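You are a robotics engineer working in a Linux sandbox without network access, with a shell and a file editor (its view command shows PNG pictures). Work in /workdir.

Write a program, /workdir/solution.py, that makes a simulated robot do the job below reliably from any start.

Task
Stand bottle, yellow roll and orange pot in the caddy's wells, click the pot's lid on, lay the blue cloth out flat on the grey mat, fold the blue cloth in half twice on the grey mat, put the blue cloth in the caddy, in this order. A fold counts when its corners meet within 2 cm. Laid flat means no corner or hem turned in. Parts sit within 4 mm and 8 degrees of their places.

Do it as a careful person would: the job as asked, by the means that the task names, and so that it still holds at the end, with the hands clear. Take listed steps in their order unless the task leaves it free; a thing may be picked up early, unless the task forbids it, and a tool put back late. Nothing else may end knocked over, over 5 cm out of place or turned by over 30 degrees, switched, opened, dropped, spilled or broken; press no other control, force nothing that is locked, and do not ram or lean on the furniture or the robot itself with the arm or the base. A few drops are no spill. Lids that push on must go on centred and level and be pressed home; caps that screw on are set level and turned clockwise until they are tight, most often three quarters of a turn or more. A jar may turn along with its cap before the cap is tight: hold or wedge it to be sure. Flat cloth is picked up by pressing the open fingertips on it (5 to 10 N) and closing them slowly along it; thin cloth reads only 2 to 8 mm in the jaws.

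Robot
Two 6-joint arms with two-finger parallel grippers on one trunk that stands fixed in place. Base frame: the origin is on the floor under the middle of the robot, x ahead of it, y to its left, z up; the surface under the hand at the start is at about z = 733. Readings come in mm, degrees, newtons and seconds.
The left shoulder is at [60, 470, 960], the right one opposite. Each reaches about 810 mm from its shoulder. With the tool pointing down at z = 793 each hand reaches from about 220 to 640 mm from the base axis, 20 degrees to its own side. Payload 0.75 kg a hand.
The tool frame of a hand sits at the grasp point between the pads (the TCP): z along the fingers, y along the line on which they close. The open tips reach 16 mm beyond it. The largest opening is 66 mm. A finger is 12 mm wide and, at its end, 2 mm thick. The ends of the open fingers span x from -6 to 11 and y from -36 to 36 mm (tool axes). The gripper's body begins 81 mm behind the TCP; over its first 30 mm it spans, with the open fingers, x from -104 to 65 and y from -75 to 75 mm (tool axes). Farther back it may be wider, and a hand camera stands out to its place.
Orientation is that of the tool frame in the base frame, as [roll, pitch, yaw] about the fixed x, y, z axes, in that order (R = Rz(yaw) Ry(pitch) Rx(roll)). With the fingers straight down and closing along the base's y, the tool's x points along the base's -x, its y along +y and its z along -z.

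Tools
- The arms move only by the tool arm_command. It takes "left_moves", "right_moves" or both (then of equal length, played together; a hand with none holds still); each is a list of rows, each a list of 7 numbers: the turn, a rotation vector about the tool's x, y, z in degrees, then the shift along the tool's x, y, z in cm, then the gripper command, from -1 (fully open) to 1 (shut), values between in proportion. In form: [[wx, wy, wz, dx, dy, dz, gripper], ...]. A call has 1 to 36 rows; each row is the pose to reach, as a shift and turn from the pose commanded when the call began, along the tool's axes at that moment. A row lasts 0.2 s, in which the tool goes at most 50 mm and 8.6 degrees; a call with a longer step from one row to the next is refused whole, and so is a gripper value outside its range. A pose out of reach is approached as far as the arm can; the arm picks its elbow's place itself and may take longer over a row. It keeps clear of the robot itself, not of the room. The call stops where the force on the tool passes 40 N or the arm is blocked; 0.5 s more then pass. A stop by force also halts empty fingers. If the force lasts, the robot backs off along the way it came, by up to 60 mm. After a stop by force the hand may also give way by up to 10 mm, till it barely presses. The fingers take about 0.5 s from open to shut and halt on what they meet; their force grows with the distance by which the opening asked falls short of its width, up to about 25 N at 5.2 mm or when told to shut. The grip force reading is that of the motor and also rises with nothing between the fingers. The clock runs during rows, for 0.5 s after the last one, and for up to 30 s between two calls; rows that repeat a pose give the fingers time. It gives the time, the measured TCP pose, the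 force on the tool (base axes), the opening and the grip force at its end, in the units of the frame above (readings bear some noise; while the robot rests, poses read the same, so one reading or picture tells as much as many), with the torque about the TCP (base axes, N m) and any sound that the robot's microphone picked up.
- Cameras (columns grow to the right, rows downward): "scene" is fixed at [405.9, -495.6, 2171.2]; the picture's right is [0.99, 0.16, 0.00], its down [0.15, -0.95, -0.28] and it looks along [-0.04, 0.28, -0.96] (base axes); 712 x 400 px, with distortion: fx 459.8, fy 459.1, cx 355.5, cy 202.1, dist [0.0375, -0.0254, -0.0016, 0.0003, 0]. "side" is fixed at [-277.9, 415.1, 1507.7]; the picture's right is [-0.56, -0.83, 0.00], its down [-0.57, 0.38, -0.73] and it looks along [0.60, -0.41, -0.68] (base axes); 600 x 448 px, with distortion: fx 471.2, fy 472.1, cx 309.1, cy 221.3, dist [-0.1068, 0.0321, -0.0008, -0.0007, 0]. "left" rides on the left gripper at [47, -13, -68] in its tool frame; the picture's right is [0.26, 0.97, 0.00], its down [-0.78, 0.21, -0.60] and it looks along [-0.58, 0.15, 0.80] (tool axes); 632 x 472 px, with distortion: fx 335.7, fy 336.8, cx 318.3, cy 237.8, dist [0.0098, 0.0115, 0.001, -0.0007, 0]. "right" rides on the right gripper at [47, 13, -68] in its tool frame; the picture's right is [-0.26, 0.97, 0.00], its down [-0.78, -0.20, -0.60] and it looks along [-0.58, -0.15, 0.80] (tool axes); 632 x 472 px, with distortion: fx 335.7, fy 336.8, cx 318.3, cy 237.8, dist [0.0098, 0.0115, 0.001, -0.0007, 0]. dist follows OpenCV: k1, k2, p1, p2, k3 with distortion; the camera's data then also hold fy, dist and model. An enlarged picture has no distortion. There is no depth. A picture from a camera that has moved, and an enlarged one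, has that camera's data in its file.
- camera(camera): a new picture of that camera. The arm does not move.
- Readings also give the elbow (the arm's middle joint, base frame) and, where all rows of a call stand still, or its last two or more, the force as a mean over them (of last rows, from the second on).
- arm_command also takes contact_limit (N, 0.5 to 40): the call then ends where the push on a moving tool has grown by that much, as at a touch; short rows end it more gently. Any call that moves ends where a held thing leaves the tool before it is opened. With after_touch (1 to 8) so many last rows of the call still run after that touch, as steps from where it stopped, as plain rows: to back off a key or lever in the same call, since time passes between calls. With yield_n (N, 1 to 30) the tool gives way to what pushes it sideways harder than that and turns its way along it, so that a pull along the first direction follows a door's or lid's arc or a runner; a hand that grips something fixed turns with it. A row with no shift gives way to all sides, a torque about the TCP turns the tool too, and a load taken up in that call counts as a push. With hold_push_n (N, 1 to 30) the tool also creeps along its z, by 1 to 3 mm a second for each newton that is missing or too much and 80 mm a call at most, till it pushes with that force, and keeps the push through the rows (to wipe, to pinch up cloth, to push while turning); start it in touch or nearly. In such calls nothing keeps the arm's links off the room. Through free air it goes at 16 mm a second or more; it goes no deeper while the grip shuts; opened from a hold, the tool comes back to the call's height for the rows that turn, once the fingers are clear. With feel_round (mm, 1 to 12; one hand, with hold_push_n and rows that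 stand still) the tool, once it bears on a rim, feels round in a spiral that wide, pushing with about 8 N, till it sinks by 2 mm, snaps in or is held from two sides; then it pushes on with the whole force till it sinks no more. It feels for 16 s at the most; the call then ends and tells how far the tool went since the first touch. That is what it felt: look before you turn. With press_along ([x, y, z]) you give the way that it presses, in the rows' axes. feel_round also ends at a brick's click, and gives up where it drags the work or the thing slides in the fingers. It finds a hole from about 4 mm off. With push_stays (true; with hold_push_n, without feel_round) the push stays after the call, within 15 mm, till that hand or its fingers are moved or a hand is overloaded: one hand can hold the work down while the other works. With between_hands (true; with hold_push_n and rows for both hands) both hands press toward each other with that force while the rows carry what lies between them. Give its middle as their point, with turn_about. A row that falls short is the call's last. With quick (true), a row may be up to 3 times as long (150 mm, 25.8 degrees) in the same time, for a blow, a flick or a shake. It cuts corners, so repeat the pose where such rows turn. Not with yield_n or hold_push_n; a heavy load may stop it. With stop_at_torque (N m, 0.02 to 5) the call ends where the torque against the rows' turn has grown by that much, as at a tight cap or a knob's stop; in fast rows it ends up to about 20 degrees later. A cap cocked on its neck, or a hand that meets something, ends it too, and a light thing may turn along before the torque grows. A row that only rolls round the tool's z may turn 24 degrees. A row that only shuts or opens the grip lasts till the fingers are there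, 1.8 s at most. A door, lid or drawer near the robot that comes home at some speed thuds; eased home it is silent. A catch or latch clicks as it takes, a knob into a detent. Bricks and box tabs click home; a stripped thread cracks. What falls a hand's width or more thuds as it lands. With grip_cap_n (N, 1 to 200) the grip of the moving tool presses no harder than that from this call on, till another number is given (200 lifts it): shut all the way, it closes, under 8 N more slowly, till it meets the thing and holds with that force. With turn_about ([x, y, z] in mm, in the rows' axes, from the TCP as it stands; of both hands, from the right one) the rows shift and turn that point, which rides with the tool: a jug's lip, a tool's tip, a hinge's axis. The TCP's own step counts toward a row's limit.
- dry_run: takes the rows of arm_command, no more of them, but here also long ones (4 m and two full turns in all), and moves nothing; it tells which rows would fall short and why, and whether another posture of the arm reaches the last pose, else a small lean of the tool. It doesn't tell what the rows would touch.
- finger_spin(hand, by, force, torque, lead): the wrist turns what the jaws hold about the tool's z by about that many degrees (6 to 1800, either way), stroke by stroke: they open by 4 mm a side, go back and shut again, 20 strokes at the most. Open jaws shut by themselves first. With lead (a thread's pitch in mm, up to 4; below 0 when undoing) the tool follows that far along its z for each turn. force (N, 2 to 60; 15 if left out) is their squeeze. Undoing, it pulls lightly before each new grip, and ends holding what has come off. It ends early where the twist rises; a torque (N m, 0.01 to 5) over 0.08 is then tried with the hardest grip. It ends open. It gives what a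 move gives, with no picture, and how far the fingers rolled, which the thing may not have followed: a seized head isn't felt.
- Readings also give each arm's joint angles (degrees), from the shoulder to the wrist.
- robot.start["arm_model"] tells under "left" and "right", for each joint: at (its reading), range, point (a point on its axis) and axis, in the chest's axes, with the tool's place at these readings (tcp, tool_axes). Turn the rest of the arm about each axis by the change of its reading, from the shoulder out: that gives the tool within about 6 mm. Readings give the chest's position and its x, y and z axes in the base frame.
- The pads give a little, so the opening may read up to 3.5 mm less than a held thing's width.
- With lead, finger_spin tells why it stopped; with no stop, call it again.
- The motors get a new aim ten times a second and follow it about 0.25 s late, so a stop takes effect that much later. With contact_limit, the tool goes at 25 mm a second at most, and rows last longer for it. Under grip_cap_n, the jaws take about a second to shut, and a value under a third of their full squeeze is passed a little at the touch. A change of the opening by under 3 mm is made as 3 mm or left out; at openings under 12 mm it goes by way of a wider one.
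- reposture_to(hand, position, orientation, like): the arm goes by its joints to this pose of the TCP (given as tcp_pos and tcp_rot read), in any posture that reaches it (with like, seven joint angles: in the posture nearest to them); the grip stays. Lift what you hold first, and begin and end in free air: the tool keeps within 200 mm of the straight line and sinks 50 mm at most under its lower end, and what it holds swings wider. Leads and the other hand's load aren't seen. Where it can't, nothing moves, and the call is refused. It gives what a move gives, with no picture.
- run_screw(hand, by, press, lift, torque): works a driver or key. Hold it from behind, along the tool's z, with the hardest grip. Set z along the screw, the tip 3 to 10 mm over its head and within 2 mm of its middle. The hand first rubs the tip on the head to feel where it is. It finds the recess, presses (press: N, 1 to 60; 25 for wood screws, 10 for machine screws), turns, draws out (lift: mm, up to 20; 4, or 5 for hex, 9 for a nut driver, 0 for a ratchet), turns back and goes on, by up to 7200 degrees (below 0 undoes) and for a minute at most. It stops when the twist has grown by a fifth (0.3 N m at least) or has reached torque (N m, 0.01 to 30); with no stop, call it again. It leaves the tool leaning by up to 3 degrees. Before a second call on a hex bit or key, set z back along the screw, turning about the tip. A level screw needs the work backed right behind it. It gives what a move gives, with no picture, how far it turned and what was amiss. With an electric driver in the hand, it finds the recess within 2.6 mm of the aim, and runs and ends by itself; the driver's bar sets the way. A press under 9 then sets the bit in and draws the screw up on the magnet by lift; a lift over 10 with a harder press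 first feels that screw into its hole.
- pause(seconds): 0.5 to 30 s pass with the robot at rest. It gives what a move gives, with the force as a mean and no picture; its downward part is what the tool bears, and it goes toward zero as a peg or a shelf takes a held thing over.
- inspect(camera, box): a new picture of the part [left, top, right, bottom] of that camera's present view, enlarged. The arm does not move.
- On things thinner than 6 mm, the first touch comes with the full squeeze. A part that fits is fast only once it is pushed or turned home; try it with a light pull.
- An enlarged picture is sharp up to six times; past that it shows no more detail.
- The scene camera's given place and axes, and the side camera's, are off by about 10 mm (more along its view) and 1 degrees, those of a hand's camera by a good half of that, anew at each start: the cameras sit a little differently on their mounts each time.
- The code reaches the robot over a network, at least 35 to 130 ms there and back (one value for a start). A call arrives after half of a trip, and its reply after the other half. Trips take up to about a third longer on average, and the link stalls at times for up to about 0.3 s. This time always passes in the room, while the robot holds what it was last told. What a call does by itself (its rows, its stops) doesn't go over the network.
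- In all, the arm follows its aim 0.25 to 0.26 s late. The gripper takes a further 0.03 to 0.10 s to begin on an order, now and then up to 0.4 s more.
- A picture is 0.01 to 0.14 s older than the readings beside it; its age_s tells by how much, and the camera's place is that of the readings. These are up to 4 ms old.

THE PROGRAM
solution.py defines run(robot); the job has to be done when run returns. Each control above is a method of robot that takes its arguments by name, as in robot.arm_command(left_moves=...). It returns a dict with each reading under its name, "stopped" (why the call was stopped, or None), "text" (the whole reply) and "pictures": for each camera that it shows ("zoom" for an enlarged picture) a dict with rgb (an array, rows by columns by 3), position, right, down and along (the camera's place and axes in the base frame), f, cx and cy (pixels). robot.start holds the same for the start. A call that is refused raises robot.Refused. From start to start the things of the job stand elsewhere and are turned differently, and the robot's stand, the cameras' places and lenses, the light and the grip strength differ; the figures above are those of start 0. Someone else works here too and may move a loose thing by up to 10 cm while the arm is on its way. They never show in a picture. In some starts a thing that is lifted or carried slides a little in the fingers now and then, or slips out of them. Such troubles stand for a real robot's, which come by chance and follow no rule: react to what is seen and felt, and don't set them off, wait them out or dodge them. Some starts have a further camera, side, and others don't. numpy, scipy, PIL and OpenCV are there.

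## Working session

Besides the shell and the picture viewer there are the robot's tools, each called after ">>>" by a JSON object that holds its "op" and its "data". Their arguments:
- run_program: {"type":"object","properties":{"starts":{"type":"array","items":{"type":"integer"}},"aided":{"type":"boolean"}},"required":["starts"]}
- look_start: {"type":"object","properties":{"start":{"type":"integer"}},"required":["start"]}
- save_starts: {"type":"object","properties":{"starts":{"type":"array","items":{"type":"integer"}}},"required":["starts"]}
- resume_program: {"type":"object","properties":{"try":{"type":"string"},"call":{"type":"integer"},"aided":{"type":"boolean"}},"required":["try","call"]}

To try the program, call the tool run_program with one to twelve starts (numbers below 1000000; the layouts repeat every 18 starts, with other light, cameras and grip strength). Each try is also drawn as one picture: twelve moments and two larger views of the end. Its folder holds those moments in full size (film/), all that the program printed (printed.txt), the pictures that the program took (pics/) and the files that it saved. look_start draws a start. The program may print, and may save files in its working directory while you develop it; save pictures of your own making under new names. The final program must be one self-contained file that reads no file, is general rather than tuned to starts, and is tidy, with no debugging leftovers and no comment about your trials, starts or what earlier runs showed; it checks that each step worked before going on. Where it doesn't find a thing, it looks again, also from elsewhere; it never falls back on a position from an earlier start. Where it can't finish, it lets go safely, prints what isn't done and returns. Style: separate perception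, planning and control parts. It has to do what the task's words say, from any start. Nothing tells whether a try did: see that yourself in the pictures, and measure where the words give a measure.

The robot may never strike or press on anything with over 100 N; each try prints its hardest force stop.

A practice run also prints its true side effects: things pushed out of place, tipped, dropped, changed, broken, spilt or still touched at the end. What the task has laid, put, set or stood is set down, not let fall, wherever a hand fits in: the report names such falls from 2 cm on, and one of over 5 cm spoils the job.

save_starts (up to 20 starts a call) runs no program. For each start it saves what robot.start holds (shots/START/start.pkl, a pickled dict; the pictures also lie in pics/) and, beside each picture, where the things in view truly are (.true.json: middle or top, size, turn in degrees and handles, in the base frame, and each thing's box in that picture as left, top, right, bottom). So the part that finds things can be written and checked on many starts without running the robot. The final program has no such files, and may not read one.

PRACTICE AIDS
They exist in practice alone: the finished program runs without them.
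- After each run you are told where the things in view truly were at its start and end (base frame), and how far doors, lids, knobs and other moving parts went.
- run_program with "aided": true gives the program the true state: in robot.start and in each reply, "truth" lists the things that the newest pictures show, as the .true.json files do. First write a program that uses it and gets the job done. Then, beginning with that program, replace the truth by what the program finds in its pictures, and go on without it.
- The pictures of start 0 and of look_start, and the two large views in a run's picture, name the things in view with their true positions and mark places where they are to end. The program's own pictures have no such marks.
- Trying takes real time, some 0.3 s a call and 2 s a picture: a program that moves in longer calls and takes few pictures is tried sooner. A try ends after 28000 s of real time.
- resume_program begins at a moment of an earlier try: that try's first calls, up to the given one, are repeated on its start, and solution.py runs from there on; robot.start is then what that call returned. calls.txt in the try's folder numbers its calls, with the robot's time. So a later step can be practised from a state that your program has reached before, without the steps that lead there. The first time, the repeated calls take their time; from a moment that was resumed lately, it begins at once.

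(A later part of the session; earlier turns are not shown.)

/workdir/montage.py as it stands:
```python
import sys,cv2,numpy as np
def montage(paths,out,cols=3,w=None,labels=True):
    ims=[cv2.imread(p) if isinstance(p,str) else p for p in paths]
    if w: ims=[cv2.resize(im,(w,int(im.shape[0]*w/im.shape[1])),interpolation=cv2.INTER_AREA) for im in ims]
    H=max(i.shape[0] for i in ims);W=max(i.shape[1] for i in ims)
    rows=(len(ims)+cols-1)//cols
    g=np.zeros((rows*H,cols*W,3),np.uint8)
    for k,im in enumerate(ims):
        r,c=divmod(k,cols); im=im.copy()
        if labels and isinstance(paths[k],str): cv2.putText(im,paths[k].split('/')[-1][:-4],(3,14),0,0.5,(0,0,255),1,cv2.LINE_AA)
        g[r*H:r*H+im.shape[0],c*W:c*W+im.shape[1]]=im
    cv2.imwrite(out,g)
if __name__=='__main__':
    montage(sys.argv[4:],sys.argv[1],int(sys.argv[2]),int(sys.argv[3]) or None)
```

```bash
cd /workdir; cat dev/hooks.py dev/cl4.py dev/e10.py last.sh; sed -n 1,110p src/27_*; grep -n "class Mat" -A32 src/25_*; ls runs | tail -15; ls dev
```

```text
import pickle, time, os, builtins
np.set_printoptions(precision=1, suppress=True, linewidth=170)
_log = None
def log(*a):
    global _log
    if _log is None: _log = open('log.txt', 'w')
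    builtins.print(*a, file=_log, flush=True)
class Spy:
    def __init__(s, robot, start=None):
        s._r = robot; s.start = start or robot.start; s.Refused = robot.Refused; s.truth = robot.start.get('truth'); s.n = 0; s.t0 = time.time(); s.rec = []
    def __getattr__(s, name):
        f = getattr(s._r, name)
        def g(**k):
            r = f(**k); s.n += 1; s.last = r; s.rec.append((name, k, {a: b for a, b in r.items() if a not in ('pictures', 'truth')}))
            if r.get('truth'): s.truth = r['truth']
            pass
            extra = [l for l in r['text'].splitlines() if name not in ('camera', 'inspect', 'dry_run') and not l.startswith(('time', 'left_', 'right_', 'chest', 'left joints', 'right joints', 'stops so far'))]
            if extra: log('   [text]', s.n, extra)
            return r
        return g
    def thing(s, name):
        t = [t for t in s.truth if t['name'] == name]
        return t[0] if t else None
def save_state(rig, name='state', **more):
    robot, rig.robot = rig.robot, None
    st = dict(arms=[(a.kinematics.joint_offsets, a.kinematics.base_offset, a.mount, a.command, a.aim_opening, a.aim, a.drive, a.bias) for a in rig.arms],
              fixed={k: v.pose for k, v in rig.fixed_views.items()}, start=robot.start, n=robot.n, more=more)
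    rig.robot = robot
    pickle.dump(st, open(name + '.pkl', 'wb')); log('saved', name, 'at call', robot.n, 'real', round(time.time() - robot.t0))
def load_state(robot, path):
    st = pickle.load(open(path, 'rb')); now = robot.start
    spy = Spy(robot, st['start']); spy.n = st['n']; rig = Rig(spy)
    for a, v in zip(rig.arms, st['arms']):
        a.kinematics.joint_offsets, a.kinematics.base_offset, a.mount, a.command, a.aim_opening, a.aim, a.drive, a.bias = v
    for k in list(rig.fixed_views):
        if k in st['fixed']: rig.fixed_views[k].pose = st['fixed'][k]
        else: del rig.fixed_views[k]
    rig.pause(0.5)
    return rig, st['more']
def save_view(view, name):
    cv2.imwrite(name + '.png', view.rgb[..., ::-1].astype(np.uint8))
    pickle.dump({k: v for k, v in view.__dict__.items() if k in ('focal', 'centre', 'distortion', 'pose', 'size', 'hidden')}, open(name + '.view', 'wb'))
def corners(rig, mat):
    """true cloth corners in the program's frame"""
    rig.close_up(at_height(np.array([[230,-300],[720,-300],[720,480],[230,480.]]),733))
    c = rig.robot.thing('blue cloth'); m = [t for t in rig.robot.start['truth'] if t['name'] == 'grey mat'][0]
    return apply(mat.pose @ inverse(plan_pose(m['top'], 0)), c['own_corners']), c['lies_open']
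def reach_pose(arm, p, closing, slack=15, prefer=None):
    best = None
    for yaw in (closing - 90, closing + 90):
        for lean in range(0, 46, 3):
            for sg in (1,):
                T = hand_pose(p, yaw, sg * lean * heading(yaw))
                if arm.kinematics.reaches(T, slack):
                    cost = lean + 0.1 * abs(wrap(yaw - (arm.kinematics.azimuth(p) if prefer is None else prefer)))
                    if best is None or cost < best[0]: best = (cost, T)
def air_pose(arm, p, yaw=None, least=0, slack=15):
    az = arm.kinematics.azimuth(p)
    for lean in range(least, 100, 2):
        T = hand_pose(p, az if yaw is None else yaw, lean * heading(az))
        if arm.kinematics.reaches(T, slack): return T
    raise Failure('no air pose %s' % p)
def tip_pose(T):
    return shifted(T, -TIP_REACH * T[:3, 2])
def st(arm): return (arm.name, 'tip', apply(arm.pose, [0, 0, 16]), 'F', arm.force, 'open', arm.opening)
def pinch(rig, spots, opening=40, depth=9, rows=6, tag=None):
    Ts = {}
    for a, (p, closing) in spots.items():
        T = reach_pose(a, at_height(p, 749), closing); Ts[a] = tip_pose(frame(at_height(p, 733), T[:3, :3]))
    rig.move({a: [shifted(a.aim, UP * max(0, 830 - a.aim[2, 3])), shifted(T, UP * 90), shifted(T, UP * 22)] for a, T in Ts.items()}, opening=opening)
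    rig.settle({a: shifted(T, UP * 22) for a, T in Ts.items()}, 1.5)
    rig.move({a: shifted(a.aim, -UP * (22 + depth)) for a, T in Ts.items()}, speed=50)
    for a in Ts:
        log('  pressed', st(a), 'want', spots[a][0], 'lean', norm(yaw_and_lean(Ts[a])[1]))
        if tag: save_view(rig.hand_view(a), tag + '0' + a.name)
    rig.set_opening(list(Ts), 0, rows=rows)
    rig.move({a: shifted(T, UP * 40) for a, T in Ts.items()}, speed=80)
    for a in Ts:
        log('  lifted', st(a))
        if tag: save_view(rig.hand_view(a), tag + '1' + a.name)
    return Ts
def down_pose(arm, p, yaw=None, slack=15):
    az = arm.kinematics.azimuth(p)
    for lean in range(0, 100, 2):
        T = tip_pose(hand_pose(p, az if yaw is None else yaw, lean * heading(az)))
        if arm.kinematics.reaches(T, slack): return T
    raise Failure('no pose %s' % p)
def shot(rig, mat, name, pad=30):
    save_view(rig.close_up(np.concatenate([mat.corners + d for d in at_height(rectangle(pad, pad), 0)])), name)
def trace(rig, save=True):
    """log prints and fits, and save every hand view"""
    g = globals(); g['print'] = lambda *a: log(rig.robot.n, *a)
    old = rig.hand_view
    def hv(arm):
        v = old(arm)
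        if save: save_view(v, 'h%03d' % rig.robot.n)
        return v
    rig.hand_view = hv
def wrap_log(owner, name, fmt):
    g = globals(); old = g[name] if owner is None else getattr(owner, name)
    def f(*a, **k):
        r = old(*a, **k); t = fmt(r, *a)
        if t is not None: log('     .' + name, *t)
        return r
    if owner is None: g[name] = f
    else: setattr(owner, name, f)
def plan_shot(rig, mat, name, low=None, high=None, z=735):
    low = np.array([225, mat.centre[1]-260]) if low is None else np.array(low); high = np.array([mat.centre[0]+225, mat.centre[1]+450]) if high is None else np.array(high)
    v = rig.close_up(box_points((low[0],high[0]),(low[1],high[1]),(730,760),1000)); save_view(v, 'v_'+name)
    P = plan_grid(low, high, 1.0); px = v.project(at_height(P, z)).astype(np.float32)
    im = cv2.remap(v.rgb, px[...,0], px[...,1], cv2.INTER_CUBIC)
    c = rig.robot.thing('blue cloth'); m = [t for t in rig.robot.start['truth'] if t['name'] == 'grey mat'][0]
    C = apply(mat.pose @ inverse(plan_pose(m['top'], 0)), c['own_corners'])
    im = np.ascontiguousarray(im[::-1, ::-1]).clip(0,255).astype(np.uint8)
    for k, q in enumerate(C):
        q2 = v.on_plane(v.project(q), z); u = (int(high[1]-q2[1]), int(high[0]-q2[0])); cv2.circle(im, u, 2, (255,0,0), -1); cv2.putText(im, 'ABCD'[k], (u[0]+4,u[1]-4), 0, .45, (255,0,0), 1)
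    cv2.imwrite('a_'+name+'.png', im[...,::-1]); log(name, C.astype(int).tolist(), c['lies_open'], 'sides', np.linalg.norm(C-np.roll(C,1,0),axis=1).round())
    return C
def side_shot(rig, name, pts, cam='side'):
    if cam in rig.fixed_views: save_view(rig.close_up(pts, cam), 'a_'+name)
def look(rig, mat, name):
    C = plan_shot(rig, mat, name, low=(mat.centre[0]-225, mat.centre[1]-225), high=(mat.centre[0]+225, mat.centre[1]+225))
    v = load_view_('v_'+name); return find_cloth(v, mat.centre-240, mat.centre+240), C
def load_view_(name):
    v=View.__new__(View);v.__dict__.update(pickle.load(open(name+'.view','rb')));v.rgb=cv2.imread(name+'.png')[...,::-1].astype(np.float32);v.fields={};return v
def lay(rig, mat, cl, P, Q, tag, margin=6., centre=None, ob=None):
    H = ClothHands(rig); L, R = rig.arms; ob = ob or Obstacles(mat); e = unit(Q-P); n = left_of(e)*np.sign(left_of(e)@(cl.centre-P))
    pl = [plan_corner_pinch(L, cl, P, e, n, ob, margin), plan_corner_pinch(R, cl, Q, -e, n, ob, margin)]; ps = [p[1] for p in pl]
    bar = Bar(ps); log(' plan', [round(p[0]) for p in pl], 'turns', np.array(list(bar.turns.values())), 'len %.0f room %.0f' % (bar.length, room_between([p.pose for p in ps])))
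    if not H.pinch(ps): raise Failure('missed %s %s' % (L.opening, R.opening))
    cx, cy = centre; drop_ = CLOTH_SIDE - margin - 32; x1 = cx - CLOTH_SIDE/2 + drop_; x0 = x1 - drop_ - 75; top = 733 + drop_
    s0 = np.array([x0, cy])
    rig.move(ways_through([bar.poses(bar.middle, 880, bar.length, bar.yaw), bar.poses((bar.middle+s0)/2, top+40, bar.length-4, bar.yaw+wrap(-90-bar.yaw)/2), bar.poses(s0, top+25, bar.length-4)]), speed=200)
    G = H.stretch(bar, s0, top+25, 300); log(' taut %.1f' % G, L.opening, R.opening)
    side_shot(rig, tag+'0', box_points((x0-80,x0+50),(cy-150,cy+150),(730,1040),1000))
    end = bar.poses(np.array([x1+27, cy]), 741, G-2); end = {a: shifted(T, np.array([-27., 0, 0])) for a, T in end.items()}
    rig.move(ways_through([bar.poses(s0, top+10, G), bar.poses(s0+[85, 0], top-20, G), bar.poses(np.array([(x0+85+x1)/2-5, cy]), (top-20+741)/2, G), {a: shifted(T, np.array([-14., 0, 6])) for a, T in end.items()}, end]), speed=150, rest=1, pressing=True)
    log(' end', L.tips, R.tips, L.opening, R.opening, 'lean', yaw_and_lean(L.pose)[1], yaw_and_lean(R.pose)[1])
    H.release(rig.arms, np.array([1., 0])); park(rig)
    return look(rig, mat, tag+'1')
def order(C):
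    """near-left, near-right, far-left, far-right"""
    k = np.argsort(C[:,0]); a, b = k[:2], k[2:]
    return C[np.r_[a[np.argsort(-C[a,1])], b[np.argsort(-C[b,1])]], :2]
def vpinch(arm, cl, P, e, n, ob, beta, depth, opening, roll, inset=14):
    """inner finger `depth` inside the outline; beta -45 = straddle"""
    c, s = math.cos(math.radians(beta)), math.sin(math.radians(beta)); inward = c*n + s*e; t = c*e - s*n
    if beta == -45: anchor = P + inset*unit(e+n) + opening/2*inward
    elif beta == 45: anchor = P + depth*inward
    else: anchor = cl.entry(P + inset*(e if beta == 0 else n), inward, depth)
    return plan_pinch(arm, anchor, inward, opening, bearing(t), ob, roll, least_lean=10 if beta < 60 else 0)[1]
def near_shot(rig, arm, name, r=45):
    p = arm.tips if hasattr(arm, 'tips') else arm; side_shot(rig, name, box_points((p[0]-r,p[0]+r),(p[1]-r,p[1]+r),(p[2]-r/2,p[2]+r/3),1000))
def flip_lay(rig, mat, cl, P, Q, tag, V, centre, pitch=0):
    H = ClothHands(rig); L, R = rig.arms; ob = Obstacles(mat); e = unit(Q-P); n = left_of(e)*np.sign(left_of(e)@(cl.centre-P))
    ps = [vpinch(L, cl, P, e, n, ob, *V), vpinch(R, cl, Q, -e, n, ob, *V)]; bar = Bar(ps)
    log('VAR', tag, V, pitch, 'turns', np.array(list(bar.turns.values())), 'len %.0f room %.0f' % (bar.length, room_between([p.pose for p in ps])))
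    for k in range(3):
        if H.pinch([p for p in ps if not H.holds(p.arm)]): break
        log('  missed', L.opening, R.opening)
    else:
        H.release(rig.arms, -n); park(rig); return look(rig, mat, tag+'3')
    save_view(rig.hand_view(L), 'a_'+tag+'0')
    cx, cy = centre; drop_ = CLOTH_SIDE - (ps[0].anchor-P)@n; x1 = cx - CLOTH_SIDE/2 + drop_ - 20; x0 = x1 - drop_ - 45; top = 733 + drop_; s0 = np.array([x0, cy]); G = bar.length
    rig.move(ways_through([bar.poses(bar.middle, 880, G, bar.yaw), bar.poses(s0, top+25, G)]), speed=200)
    ln = np.array([-pitch, 0.]); end = bar.poses(np.array([x1+27, cy]), 739, G-2, lean=ln); end = {a: shifted(T, np.array([-27., 0, 0])) for a, T in end.items()}
    rig.move(ways_through([bar.poses(s0, top+10, G), bar.poses(s0+[65, 0], top-20, G), bar.poses(np.array([(x0+65+x1)/2-5, cy]), (top-20+741)/2, G), {a: shifted(T, np.array([-14., 0, 6])) for a, T in end.items()}, end]), speed=150, rest=1, pressing=True)
    log('  end', L.opening, R.opening); p = L.tips; save_view(rig.hand_view(L), 'a_'+tag+'1')
    H.release(rig.arms, np.array([1., 0])); park(rig); near_shot(rig, p, tag+'2')
    return look(rig, mat, tag+'3')
def rigid(robot,rig,mat):
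    trace(rig);F=[];Z=[]
    def keep(v,shapes,pose):
        F.append((robot.n,[(c,s.moved(pose).points) for c,s in shapes]));pickle.dump(F,open('fits.pkl','wb'))
    def fh(r,v,part,H,exp):
        if r is None: return robot.n,'NOT SEEN'
        keep(v,part.outlines(r,v.eye),r)
        if norm(r[:3,3]-exp[1][:3,3])>1.5: return robot.n,part.name,'foot',r[:3,3],'pads',apply(inverse(r),apply(H,PADS)),'tilt %.1f'%tilt(r)
    def fp(r,v,part,*a):
        if v.focal[0]<400:
            if r[1] is None: return robot.n,'NOT SEEN'
            keep(v,part.outlines(r[1],v.eye),r[1]);return robot.n,part.name,r[1][:3,3],'%.2f'%r[0],r[1][:2,2]
    def fc(r,c,v,*a):
        if v.focal[0]<400:
            keep(v,c.outlines(r[0].pose,v.eye),r[0].pose);return robot.n,r[0].pose[:3,3],'%.1f %.2f'%(bearing(r[0].pose[:2,0]),r[1])
    def zv(r,t,zone,cam):
        save_view(r,'z%03d'%robot.n);Z.append((robot.n,zone,cam,robot.truth,[p.name for p in t.stowed]));pickle.dump(Z,open('zones.pkl','wb'))
    def sv(r,t): return robot.n,{p.name:P[:3,3].astype(int).tolist() for p,P in t.parts.items()},t.caddy.pose[:2,3],[p.name for p in t.stowed]
    wrap_log(None,'find_held',fh);wrap_log(None,'find_part',fp);wrap_log(Caddy,'fitted',fc);wrap_log(Table,'zone_view',zv);wrap_log(Table,'survey',sv)
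    wrap_log(Stower,'_feed',lambda r,s,h,y:(robot.n,r,h.foot-s.table.caddy.seat(h.part)));wrap_log(Stower,'_press_home',lambda r,s,h:(robot.n,r,h.foot-s.table.caddy.seat(h.part),rig.heard));wrap_log(None,'find_seated',lambda r,v,p,seat:None if r is not None else (robot.n,p.name,'unsure'));wrap_log(Table,'caddy_stayed',lambda r,t:(robot.n,r))
    table=Table(rig,mat);st=Stower(rig,table)
    try:
        table.survey()
        for p in PARTS:
            st.stow(p);log(p.name,'done',robot.n,round(time.time()-robot.t0))
    except Failure as e: log('FAIL',e)
    park(rig);save_state(rig,'stowed',mat=(mat.centre,mat.yaw),caddy=table.caddy.pose)
def run(robot):
    robot=Spy(robot);rig=Rig(robot);mat=calibrate(rig);save_state(rig,mat=(mat.centre,mat.yaw));rigid(robot,rig,mat)
d=$(ls -d /workdir/runs/* | tail -1); echo $d; cut -c1-${W:-220} $d/log.txt | tail -${N:-70}; tail -5 $d/printed.txt | cut -c1-300
f=$(ls $d/${1:-a}*.png 2>/dev/null); [ -n "$f" ] && python3 /workdir/montage.py /workdir/pics/m.png ${2:-3} ${3:-500} $f
# =============================================================================
# Perception: bottle, roll, pot, lid and caddy
# =============================================================================

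class Band:
    """A stretch of one colour on a round part; with a top, the part's end face belongs to it."""

    def __init__(self, colour, radius, low, high, top_radius=None):
        self.colour, self.radius, self.low, self.high, self.top_radius = colour, radius, low, high, top_radius

    def outline(self, eye):
        """The band's borders as they show from the eye, in the part's own frame."""
        facing = bearing(eye)
        half = math.degrees(math.acos(min(self.radius / max(norm(eye[:2]), 1e-6), 0.999)))
        if self.colour == "white" and half < 35:
            return Outline.arc(self.radius, self.high, facing - 120, facing + 120, 24)
        near, far = (facing - 0.9 * half, facing + 0.9 * half), (facing + half, facing + 360 - half)
        if self.top_radius and eye[2] > self.high:
            pieces = [Outline.arc(self.top_radius, self.high, *far, 24, (1, 0.5))]
        else:
            pieces = [] if self.colour == "white" else [Outline.arc(self.radius, self.high, *near, 12, (-0.5, 1))]
        foot_shows = eye[2] < self.low < 3
        pieces.append(Outline.arc(self.radius, self.low, *(far if foot_shows else near), 14, (0.7, -0.7)))
        for angle in (facing - half, facing + half):
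            side = self.radius * heading(angle)
            pieces.append(Outline.line(at_height(side, self.low), at_height(side, self.high), at_height(side, 0),
                                       int((self.high - self.low) / 3)))
        return Outline.join(pieces)


class Part:
    """A round part. Its frame sits in the middle of its foot, with z along its axis."""

    def __init__(self, name, radius, height, grip_height, grip_width, well, bands, bore=None):
        self.name, self.radius, self.height, self.well = name, radius, height, well
        self.grip_height, self.grip_width, self.bands, self.bore = grip_height, grip_width, bands, bore

    def outlines(self, pose, eye):
        eye = apply(inverse(pose), eye)
        shapes = [(band.colour, band.outline(eye)) for band in self.bands]
        if self.bore and eye[2] > self.height:
            shapes.append(("shade", Outline.circle(self.height * UP, self.bore, 36)))
        return shapes

    def hull(self, pose):
        return apply(pose, np.concatenate([Outline.arc(self.radius, z, 0, 345, 24).points for z in (0, self.height)]))


BOTTLE = Part("bottle", 20, 104, 58, 40, (-70.5, 98.0), [Band("blue", 11.2, 87.2, 104.3, 10.9), Band("white", 20, 2.5, 75)])
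ROLL = Part("roll", 14, 85, 60, 28, (76.4, 98.0), [Band("yellow", 13.7, 67.6, 85, 13.3), Band("yellow", 13.9, 2.1, 37.7)])
POT = Part("pot", 26, 60, 48, 52, (5.7, 98.2), [Band("orange", 26, 1.2, 59.7, 26)], bore=23)
LID = Part("lid", 27, 27, 21, 22, POT.well, [Band("black", 26.75, 8, 11, 26.7)])
PARTS = (BOTTLE, ROLL, POT, LID)

SEEN = 0.55
RIM_Z = 760.0
FLOOR_Z = 734.0
TRAY_CENTRE = np.array([0.0, -35.0])
TRAY_HALF = 95.0


def fit_outlines(view, outlines, pose, spread, reaches, least_seen=0.4):
    """Move a thing till its outlines lie on the picture's edges; returns its pose and each one's share on edges."""
    x = np.zeros(6)
    scale = view.pixel_size(pose[:3, 3])
    for reach in reaches:
        pixels = max(reach / scale, 2.0)
        shapes = outlines(nudged(pose, x))
        matches = [Matches(view, colour_field(view, colour), shape.moved(nudged(pose, x)), pixels,
                           0.08 if colour == "white" else 0.25, either_way=colour == "white") for colour, shape in shapes]

        def errors(x):
            placed = nudged(pose, x)
            return np.concatenate([m.errors(apply(placed, shape.points)) for m, (_, shape) in zip(matches, shapes)])

        x = robust_fit(errors, x, 0, np.asarray(spread, float), max(pixels / 4, 0.8))
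    pose, tolerance = nudged(pose, x), max(0.8 / scale, 1.6)
    return pose, [(np.abs(m.errors(apply(pose, shape.points))) < tolerance).sum()
                  / max(m.visible.sum(), least_seen * len(m.visible)) for m, (_, shape) in zip(matches, shapes)]


def fit_part(view, part, pose, spread, reaches=(6, 3, 1.5)):
    return fit_outlines(view, lambda pose: part.outlines(pose, view.eye), pose, spread, reaches)


def best_placings(view, part, feet, axes, count=3):
    """Of many places for the part's foot and axis, the few that best match the picture."""
    band = part.bands[0]
    heads = view.project(feet + axes * (band.low + band.high) / 2)
    likely = view.inside(heads) & (sample(colour_field(view, band.colour), heads) > 0.5)
    feet, axes = feet[likely], axes[likely]
    heights = ((view.eye - feet) * axes).sum(1)
    facing = view.eye - feet - heights[:, None] * axes
    distances = np.linalg.norm(facing, axis=1)
    facing /= distances[:, None]
    turns = np.stack([facing, np.cross(axes, facing), axes], 1)
    aspects = np.round(8 * band.radius / np.maximum(distances, band.radius)) + 10 * np.digitize(heights, [0, part.height])
    score = np.zeros(len(feet))
    for aspect in np.unique(aspects):
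        alike, steps = aspects == aspect, []
        eye = np.array([np.median(distances[alike]), 0, np.median(heights[alike])])
        for colour, shape in part.outlines(np.eye(4), eye):
            inner, outer = (view.project(feet[alike, None] + (shape.points + s * shape.outward) @ turns[alike])
                            for s in (-3.0, 3.0))
            field = colour_field(view, colour)
            step = sample(field, inner) - sample(field, outer)
            step = np.clip(4 * np.abs(step) if colour == "white" else step, 0, 0.7)
            steps.append(np.where(view.shows(inner) & view.shows(outer), step, 0.25).mean(1))
        score[alike] = np.average(steps, 0, [2.0, 1.0][:len(steps)])
    placings = []
5:class Mat:
6-    def __init__(self, centre, yaw):
7-        self.centre, self.yaw = np.asarray(centre, float), float(yaw)
8-        self.pose = plan_pose(self.centre, self.yaw)
9-        self.corners = apply(self.pose, at_height(rectangle(MAT_SIDE / 2, MAT_SIDE / 2), MAT_Z))
10-
11-    def point(self, x, y):
12-        return apply(self.pose, [x, y, 0.0])[:2]
13-
14-    def local(self, xy):
15-        return apply(inverse(self.pose), at_height(xy, 0.0))[..., :2]
16-
17-    def floor(self, xy):
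18-        """The height of the table or the mat at points of the plan."""
19-        return np.where(np.abs(self.local(xy)).max(-1) < MAT_SIDE / 2, MAT_Z, TABLE_Z)
20-
21-
22-MAT_OUTLINE = Outline.polygon(rectangle(MAT_SIDE / 2, MAT_SIDE / 2), MAT_Z - 0.5, 50)
23-
24-
25-def mat_field(view):
26-    """High on the grey mat and low on the white table; coloured things are hidden."""
27-    view.hidden |= cv2.dilate(coloured(view).astype(np.uint8), np.ones((5, 5), np.uint8))
28-    return -log_brightness(view)
29-
30-
31-def find_mat(view):
32-    """The mat in a fixed camera's picture: a square darker than the table along all its sides."""
33-    step, middle = 4.0, 72
34-    plan, grid = plan_image(view, log_brightness(view), (120, -560), (880, 560), step, MAT_Z, np.nan)
35-    plan = np.nan_to_num(plan, nan=float(np.nanmedian(plan)))
36-    best = (0.2, None)
37-    for yaw in np.arange(-44.0, 45.0, 2.0):
021_start5
021_start6
021_start7
022_start2
023_start2
024_start2
025_start2
026_start2
027_start2
028_start2
029_start2
030_start2
031_start2
032_start2
033_start2
__pycache__
base.py
calib.py
calib2.py
cl.py
cl2.py
cl3.py
cl4.py
drift.py
drift2.py
ds.pkl
ds.py
e1.py
e10.py
e11.py
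e12.py
e2.py
e20.py
e21.py
e22.py
e23.py
e24.py
e25.py
e26.py
e3.py
e4.py
e5.py
e6.py
e7.py
e8.py
e9.py
fingers.py
hooks.py
hv.py
meas.py
sol.py
stiff.py
t1.py
t10.py
t11.py
t2.py
t3.py
t30.py
t4.py
t5.py
t6.py
t7.py
t8.py
t9.py
util.py
```

```bash
cd /workdir; sed -n 110,236p src/27_*; cat src/20_* | sed -n 1,110p; cat src/22_*; cat dev/e26.py; ls runs/029_start2 runs/033_start2; python3 - <<'E'
import json
d=json.load(open('/workdir/shots/2/pics/000_scene.true.json')) if False else None
import glob
f=glob.glob('/workdir/shots/2/**/*scene*.true.json',recursive=True);print(f)
for t in json.load(open(f[0])) if isinstance(json.load(open(f[0])),list) else json.load(open(f[0])).get('things',[]): print(t)
E
```

```text
    placings = []
    while len(placings) < count and score.max(initial=0) > 0.25:
        k = score.argmax()
        placings.append(frame(feet[k], turns[k].T))
        score[(np.linalg.norm(feet - feet[k], axis=1) < 15) & (axes @ axes[k] > 0.9)] = 0
    return placings


def best_fit(view, part, poses, spread):
    """How well the best of the fits from these poses shows, from 0 to 1, and its pose."""
    fits = [fit_part(view, part, pose, spread) for pose in poses]
    return max([(np.average(shares, weights=[2, 1][:len(shares)]), pose) for pose, shares in fits],
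               key=lambda fit: fit[0], default=(0, None))


def ring_scores(view, low, high, radius, z):
    """For each mm of the plan, how well edges and lines run along a level circle about it, up to 1."""
    scale = view.pixel_size(at_height((np.asarray(low) + high) / 2, z))
    light = cv2.GaussianBlur(log_brightness(view), (0, 0), max(0.5, 0.5 / max(scale, 0.2)))
    plan, grid = plan_image(view, light, low, high, 1.0, z, np.nan)
    gx, gy = np.nan_to_num(np.gradient(plan))
    grain = [cv2.GaussianBlur(p, (0, 0), 1.6) for p in (gx * gx - gy * gy, 2 * gx * gy, gx * gx + gy * gy)]
    offsets = plan_grid((-radius - 1, -radius - 1), (radius + 2, radius + 2), 1.0)
    ring = np.maximum(1 - np.abs(np.linalg.norm(offsets, axis=2) - radius), 0)
    angles = 2 * np.arctan2(offsets[..., 1], offsets[..., 0])
    return sum(cv2.filter2D(part / (grain[2] + 0.008 ** 2), -1, ring * wave(angles) / ring.sum())
               for part, wave in zip(grain, (np.cos, np.sin))), grid


def find_lid(view, low, high, floor):
    """The lid is as grey as the mat; it shows by the rings of its disc and its knob."""
    disc, grid = ring_scores(view, low, high, 27, TABLE_Z + 12.5)
    knob = ndimage.maximum_filter(ring_scores(view, low, high, 11, TABLE_Z + 28)[0], 3)
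    dark, green = (cv2.blur(plan_image(view, colour_field(view, colour), low, high, 1.0, TABLE_Z + 12.5)[0], (31, 31))
                   for colour in ("black", "green"))
    scores = (0.6 * disc + 0.4 * knob) * (dark > 0.8) * (green < 0.4)
    place = grid[np.unravel_index(scores.argmax(), scores.shape)]
    pose = fit_part(view, LID, frame(at_height(place, floor(place))), [1, 1, 0.6, 0.2, 0.2, 1], (2, 1.5))[0]
    return scores.max() - 0.08, frame(pose[:3, 3])


def find_part(view, part, low, high, floor, lying=False):
    """How well the part shows within a box of the plan, on ground of height floor(points), and its pose."""
    if part is LID:
        return find_lid(view, low, high, floor)
    places = plan_grid(low, high, 4.0 if lying else 2.5).reshape(-1, 2)
    feet = at_height(places, floor(places))
    if not lying:
        placings = best_placings(view, part, feet, np.tile(UP, (len(feet), 1)))
        share, pose = best_fit(view, part, placings, [8, 8, 0.6, 0.2, 0.2, 1])
        return share, pose if pose is None else frame(pose[:3, 3])
    axes = at_height([heading(angle) for angle in range(0, 360, 12)], 0)
    placings = best_placings(view, part, np.repeat(feet + part.radius * UP, len(axes), 0), np.tile(axes, (len(feet), 1)), 8)
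    return best_fit(view, part, placings, [8, 8, 0.6, 0.3, 0.3, 8])


def find_held(view, part, hand, expected):
    """The pose of a part between the fingers, where it may have slid and swung; None if it doesn't show."""
    spread = [0.5, 0.5, 1.5, 0.1, 0.1, 1] if part is LID else [2, 2, 3, 2, 2, 1]
    share, pose = best_fit(view, part, expected, spread)
    if share < 0.72 and part is not LID:
        swings, heights, offsets = box_points((-80, 80), (part.grip_height - 12, part.height + 12), (-12, 12), 3).T
        axes = -np.stack([np.sin(np.radians(swings)), 0 * swings, np.cos(np.radians(swings))], 1)
        feet = PADS - heights[:, None] * axes + offsets[:, None] * np.cross(axes, [0, 1, 0])
        other = best_fit(view, part, best_placings(view, part, apply(hand, feet), axes @ hand[:3, :3].T, 8), spread)
        if other[0] > share + 0.15:
            share, pose = other
    return pose if share > 0.6 else None


def find_seated(view, part, seat):
    """The pose of a part in its place in the caddy, by what shows of it above the well; or None."""
    def outlines(pose):
        shapes = [(colour, shape.only(shape.points[:, 2] > RIM_Z + 8 - seat[2]))
                  for colour, shape in part.outlines(pose, view.eye)]
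        return [(colour, shape) for colour, shape in shapes if len(shape.points) > 10]
    pose, shares = fit_outlines(view, outlines, frame(seat), [3, 3, 6, 0.3, 0.3, 1], (8, 4, 2, 1.5))
    return pose if np.mean(shares) > SEEN else None


class Caddy:
    """The caddy's frame sits in the middle of its underside, with the wells at its +y end."""

    def __init__(self, pose, stowed=()):
        self.pose, self.stowed = pose, list(stowed)

    def point(self, xy, z=FLOOR_Z):
        return apply(self.pose, at_height(xy, z - TABLE_Z))

    def seat(self, part):
        """Where the part's foot is when it is home."""
        return self.point(part.well, FLOOR_Z + (POT.height - 7 if part is LID else 0))

    def covers(self, xy):
        return np.all(np.abs(apply(inverse(self.pose), at_height(xy, 0))[..., :2]) < (98, 133), -1)

    def outlines(self, pose, eye):
        eye, rim = apply(inverse(pose), eye), RIM_Z - TABLE_Z
        hollows = [Outline.circle(at_height(part.well, rim), part.radius + 0.55, 60)
                   for part in PARTS[:3] if part not in self.stowed]
        hollows.append(Outline.polygon(TRAY_CENTRE + rectangle(TRAY_HALF, TRAY_HALF), rim, 24))
        sides = [Outline.polygon(TRAY_CENTRE + rectangle(TRAY_HALF + 2.4, TRAY_HALF + 2.4), z, 24) for z in (rim, 0)]
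        sides += [Outline.polygon([0, 98] + rectangle(97, 34.6), z, 20) for z in (4.9, 0)]
        seen = [side.only((((eye - side.points) * side.outward).sum(1) > 0) == (k % 2 == 1))
                for k, side in enumerate(sides)]
        border = Outline.join(seen)
        return [("shade", Outline.join(hollows)), ("green", border.only(np.abs(border.points[:, 1] - 63.5) > 1))]

    def fitted(self, view, reaches=(5, 2.5, 1.5), least_seen=0.4):
        """The caddy as the picture shows it, and how well it fits."""
        pose, shares = fit_outlines(view, lambda pose: self.outlines(pose, view.eye), self.pose,
                                    [reaches[0], reaches[0], 0.7, 0.1, 0.1, reaches[0] / 8], reaches, least_seen)
        return Caddy(pose, self.stowed), np.mean(shares)


def find_caddy(view, low, high, stowed=()):
    """The caddy within a box of the plan, or None."""
    green, grid = plan_image(view, colour_field(view, "green"), low, high, 2.0, 745.0)
    labels, count = ndimage.label(ndimage.binary_opening(green > 0.6, iterations=2))
    if not count:
        return None
    blob = grid[labels == 1 + np.bincount(labels.ravel())[1:].argmax()]
    centre, _, angle = cv2.minAreaRect(blob.astype(np.float32))
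    guesses = [plan_pose(centre + shift * heading(angle + turn + 90), angle + turn, TABLE_Z)
               for turn in (0, 90, 180, 270) for shift in (0, 15)]
    caddy, share = max((Caddy(guess, stowed).fitted(view, (12, 6, 3, 1.5)) for guess in guesses), key=lambda fit: fit[1])
    return caddy if share > 0.45 else None
# =============================================================================
# Perception: pictures and edge fitting
# =============================================================================

def given_pose(picture):
    axes = np.array([picture["right"], picture["down"], picture["along"]], float).T
    return frame(picture["position"], Rotation.from_matrix(axes).as_matrix())


class View:
    """A picture together with the best known pose of its camera."""

    def __init__(self, picture, pose=None):
        self.rgb = np.asarray(picture["rgb"])[..., :3].astype(np.float32)
        self.focal = np.array([picture["f"], picture.get("fy", picture["f"])], float)
        self.centre = np.array([picture["cx"], picture["cy"]], float)
        self.distortion = np.array(picture.get("dist", np.zeros(5)), float)
        self.pose = given_pose(picture) if pose is None else pose
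        self.size = np.array(self.rgb.shape[1::-1])
        self.hidden = np.zeros(self.rgb.shape[:2], np.uint8)
        self.fields = {}

    @property
    def eye(self):
        return self.pose[:3, 3]

    def project(self, points, pose=None):
        """Pixels of points; those behind or far beside the camera land outside the picture."""
        pose = self.pose if pose is None else pose
        local = (np.asarray(points, float) - pose[:3, 3]) @ pose[:3, :3]
        depth = np.maximum(local[..., 2], 1.0)
        x, y = local[..., 0] / depth, local[..., 1] / depth
        k1, k2, p1, p2, k3 = self.distortion
        r2 = np.minimum(x * x + y * y, 2.0)
        gain = 1 + r2 * (k1 + r2 * (k2 + r2 * k3))
        xy = np.clip(x * y, -1, 1)
        bent = np.stack([x * gain + 2 * p1 * xy + p2 * (r2 + 2 * np.minimum(x * x, 2)),
                         y * gain + 2 * p2 * xy + p1 * (r2 + 2 * np.minimum(y * y, 2))], -1)
        return bent * self.focal + self.centre

    def rays(self, pixels):
        pixels = np.asarray(pixels, float)
        flat = ((pixels - self.centre) / self.focal).reshape(-1, 1, 2)
        straight = cv2.undistortPoints(flat, np.eye(3), self.distortion).reshape(pixels.shape)
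        return at_height(straight, 1.0) @ self.pose[:3, :3].T

    def on_plane(self, pixels, z):
        """Where the pixels' rays meet the level plane at height z, in the plan."""
        rays = self.rays(pixels)
        return self.eye[:2] + rays[..., :2] * ((z - self.eye[2]) / np.minimum(rays[..., 2:], -1e-3))

    def pixel_size(self, point):
        """Millimetres per pixel at the point's distance."""
        return float((np.asarray(point) - self.eye) @ self.pose[:3, 2]) / self.focal[0]

    def inside(self, pixels, border=1):
        return np.all((pixels >= border) & (pixels <= self.size - 1 - border), -1)

    def shows(self, pixels):
        return self.inside(pixels) & (sample(self.hidden, pixels, order=0) == 0)

    def hide(self, points, margin=0.0):
        """Mark what lies behind the hull of the points as unseen."""
        points = np.asarray(points, float)
        points = points[(points - self.eye) @ self.pose[:3, 2] > 5]
        if len(points) >= 3:
            hull = cv2.convexHull(np.clip(self.project(points), -8000, 8000).astype(np.int32))
            cv2.fillConvexPoly(self.hidden, hull, 1)
            if margin:
                cv2.polylines(self.hidden, [hull], True, 1, max(1, int(2 * margin)))


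def sample(image, pixels, order=1):
    pixels = np.asarray(pixels, float)
    rows, columns = np.atleast_1d(pixels[..., 1]), np.atleast_1d(pixels[..., 0])
    values = ndimage.map_coordinates(image, [rows, columns], order=order, mode="nearest")
    return values.reshape(pixels.shape[:-1])


def plan_image(view, field, low, high, step, z, unseen=0.0):
    """The field as it shows on a level plane, and the points of the plan that it is taken at."""
    grid = plan_grid(low, high, step)
    pixels = view.project(at_height(grid, z))
    return np.where(view.shows(pixels), sample(field, pixels), unseen).astype(np.float32), grid


class Outline:
    """Model points on edges, each with the edge's direction and a step towards its outer side."""

    def __init__(self, points, along, outward):
        self.points, self.along, self.outward = (np.asarray(a, float) for a in (points, along, outward))

    @staticmethod
    def line(start, end, outward, count):
        start, end = np.asarray(start, float), np.asarray(end, float)
        share = (np.arange(count)[:, None] + 1.0) / (count + 1)
        return Outline(start + share * (end - start), np.tile(unit(end - start), (count, 1)),
                       np.tile(unit(outward), (count, 1)))

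    @staticmethod
    def polygon(corners, z, count):
        """The sides of a level polygon whose corners run anticlockwise."""
        return Outline.join([Outline.line(at_height(a, z), at_height(b, z), at_height(-left_of(b - a), 0), count)
                             for a, b in zip(corners, np.roll(corners, -1, 0))])

    @staticmethod
    def arc(radius, z, start, end, count, outward=(1, 0)):
        """An arc about the z axis; its outer side lies so far away from the axis and so far up."""
        angles = np.radians(np.linspace(start, end, count))
        radial = np.stack([np.cos(angles), np.sin(angles), 0 * angles], 1)
# =============================================================================
# Perception: colours
# =============================================================================

# Hue, the hue's tolerance, and the saturation that counts in full.
TINTS = {"orange": (22, 17, 0.5), "yellow": (49, 17, 0.5), "green": (145, 55, 0.3), "blue": (210, 32, 0.45)}


def balanced(view):
    """The picture scaled so that its bright, nearly neutral surfaces are white (1, 1, 1)."""
    if "balanced" not in view.fields:
        pixels = view.rgb[::4, ::4].reshape(-1, 3)
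        top, low = pixels.max(1), pixels.min(1)
        neutral = pixels[(top - low < 0.22 * top) & (top < 252) & (top > 45)]
        if len(neutral) < 100:
            neutral = np.full((1, 3), 200.0)
        level = neutral.mean(1)
        bright = neutral[level >= np.percentile(level, 60)]
        cast = np.median(bright / bright.mean(1, keepdims=True), 0)
        smooth = cv2.GaussianBlur(view.rgb, (0, 0), 0.7)
        view.fields["balanced"] = (smooth / (cast * np.percentile(pixels.mean(1), 97))).astype(np.float32)
    return view.fields["balanced"]


def coloured(view):
    image = balanced(view)
    return image.max(2) - image.min(2) > 0.25 * image.max(2) + 0.03


def colour_field(view, colour):
    """An image that is higher by about 1 on things of the colour than beside them."""
    if colour not in view.fields:
        image = balanced(view)
        saturation = (image.max(2) - image.min(2)) / (image.max(2) + 0.04)
        plain = np.clip((0.42 - saturation) / 0.15, 0, 1)
        if colour == "black":
            field = -plain * np.log(image.mean(2) + 0.02) / 0.5
        elif colour == "white":
            field = (plain * np.log(image.mean(2) + 0.02) - 1.5 * (1 - plain)) / 0.4
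        elif colour == "shade":
            field = -log_brightness(view) / 0.4
        else:
            hue, tolerance, full = TINTS[colour]
            off = np.abs(wrap(cv2.cvtColor(image, cv2.COLOR_RGB2HSV)[..., 0] - hue))
            field = np.clip(2.5 - 2.5 * off / tolerance, 0, 1) * np.clip(saturation / full, 0, 1)
        view.fields[colour] = field.astype(np.float32)
    return view.fields[colour]


exec(open('/workdir/dev/cl4.py').read())
def run(robot):
    rig,more=load_state(robot,'/workdir/runs/029_start2/state.pkl');mat=Mat(*more['mat']);L,R=rig.arms
    cl,C=look(rig,mat,'0');os.remove('a_0.png')
    for i,V in enumerate([(0,20,30,2.5),(0,14,26,3),(45,26,32,2),(90,38,32,0,9),(90,20,30,2.5,12),(-45,0,40,0,20)]):
        O=order(C);cl,C=flip_lay(rig,mat,cl,O[0],O[1],str(i),V,centre=(475,19))
runs/029_start2:
a_0.png
a_10.png
a_10.view
a_11.png
a_20.png
a_20.view
a_21.png
calls.txt
film
film.png
h_1l0.png
h_1l0.view
h_1l1.png
h_1l1.view
h_1r0.png
h_1r0.view
h_1r1.png
h_1r1.view
h_2l0.png
h_2l0.view
h_2l1.png
h_2l1.view
h_2r0.png
h_2r0.view
h_2r1.png
h_2r1.view
log.txt
pics
printed.txt
solution.py
state.pkl
v_0.png
v_0.view
v_11.png
v_11.view
v_21.png
v_21.view

runs/033_start2:
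a_00.png
a_00.view
a_01.png
a_01.view
a_02.png
a_02.view
a_03.png
a_10.png
a_10.view
a_11.png
a_11.view
a_12.png
a_12.view
a_13.png
a_23.png
a_30.png
a_30.view
a_31.png
a_31.view
a_32.png
a_32.view
a_33.png
calls.txt
film
film.png
log.txt
pics
printed.txt
solution.py
v_0.png
v_0.view
v_03.png
v_03.view
v_13.png
v_13.view
v_23.png
v_23.view
v_33.png
v_33.view
['/workdir/shots/2/pics/000_scene.true.json']
{'name': 'caddy', 'centre': [476.0, -285.0, 745.0], 'size': [196.0, 266.0, 30.0], 'yaw': 93.0, 'tilt': 0, 'foot_top_z': [730.0, 760.0], 'box': [269, 243, 390, 359]}
{'name': 'small cleaner bottle', 'centre': [351.0, 305.0, 782.0], 'size': [40.0, 40.0, 104.0], 'yaw': 11.0, 'tilt': 0, 'foot_top_z': [730.0, 834.0], 'box': [403, 95, 419, 122]}
{'name': 'bag roll', 'centre': [495.0, 275.0, 772.0], 'size': [28.0, 28.0, 85.0], 'yaw': 150.0, 'tilt': 0, 'foot_top_z': [730.0, 815.0], 'box': [438, 132, 455, 152]}
{'name': 'shard pot', 'centre': [299.0, 460.0, 760.0], 'size': [52.0, 52.0, 60.0], 'yaw': 9.0, 'tilt': 0, 'foot_top_z': [730.0, 790.0], 'box': [414, 53, 433, 79]}
{'name': 'shard pot lid', 'centre': [477.0, 379.0, 743.0], 'size': [54.0, 54.0, 27.0], 'yaw': 96.0, 'tilt': 0, 'foot_top_z': [730.0, 757.0], 'box': [448, 110, 466, 126]}
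{'name': 'blue cloth', 'centre': [643.0, 373.0, 747.0], 'corners': [[554.0, 298.0, 731.0], [598.0, 244.0, 733.0], [673.0, 485.0, 740.0], [623.0, 470.0, 755.0]], 'top_z': 786.0, 'own_corners': [[682.0, 446.0, 731.0], [636.0, 381.0, 731.0], [554.0, 298.0, 731.0], [687.0, 349.0, 731.0]], 'lies_open': 0.2, 'box': [464, 119, 531, 174]}
{'name': 'grey mat', 'top': [475.0, 29.0, 733.0], 'size': [366.0, 366.0], 'yaw': -90.0}
{'name': 'caddy', 'top': [511.0, -283.0, 734.0], 'size': [190.0, 190.0], 'yaw': 93.0}
```

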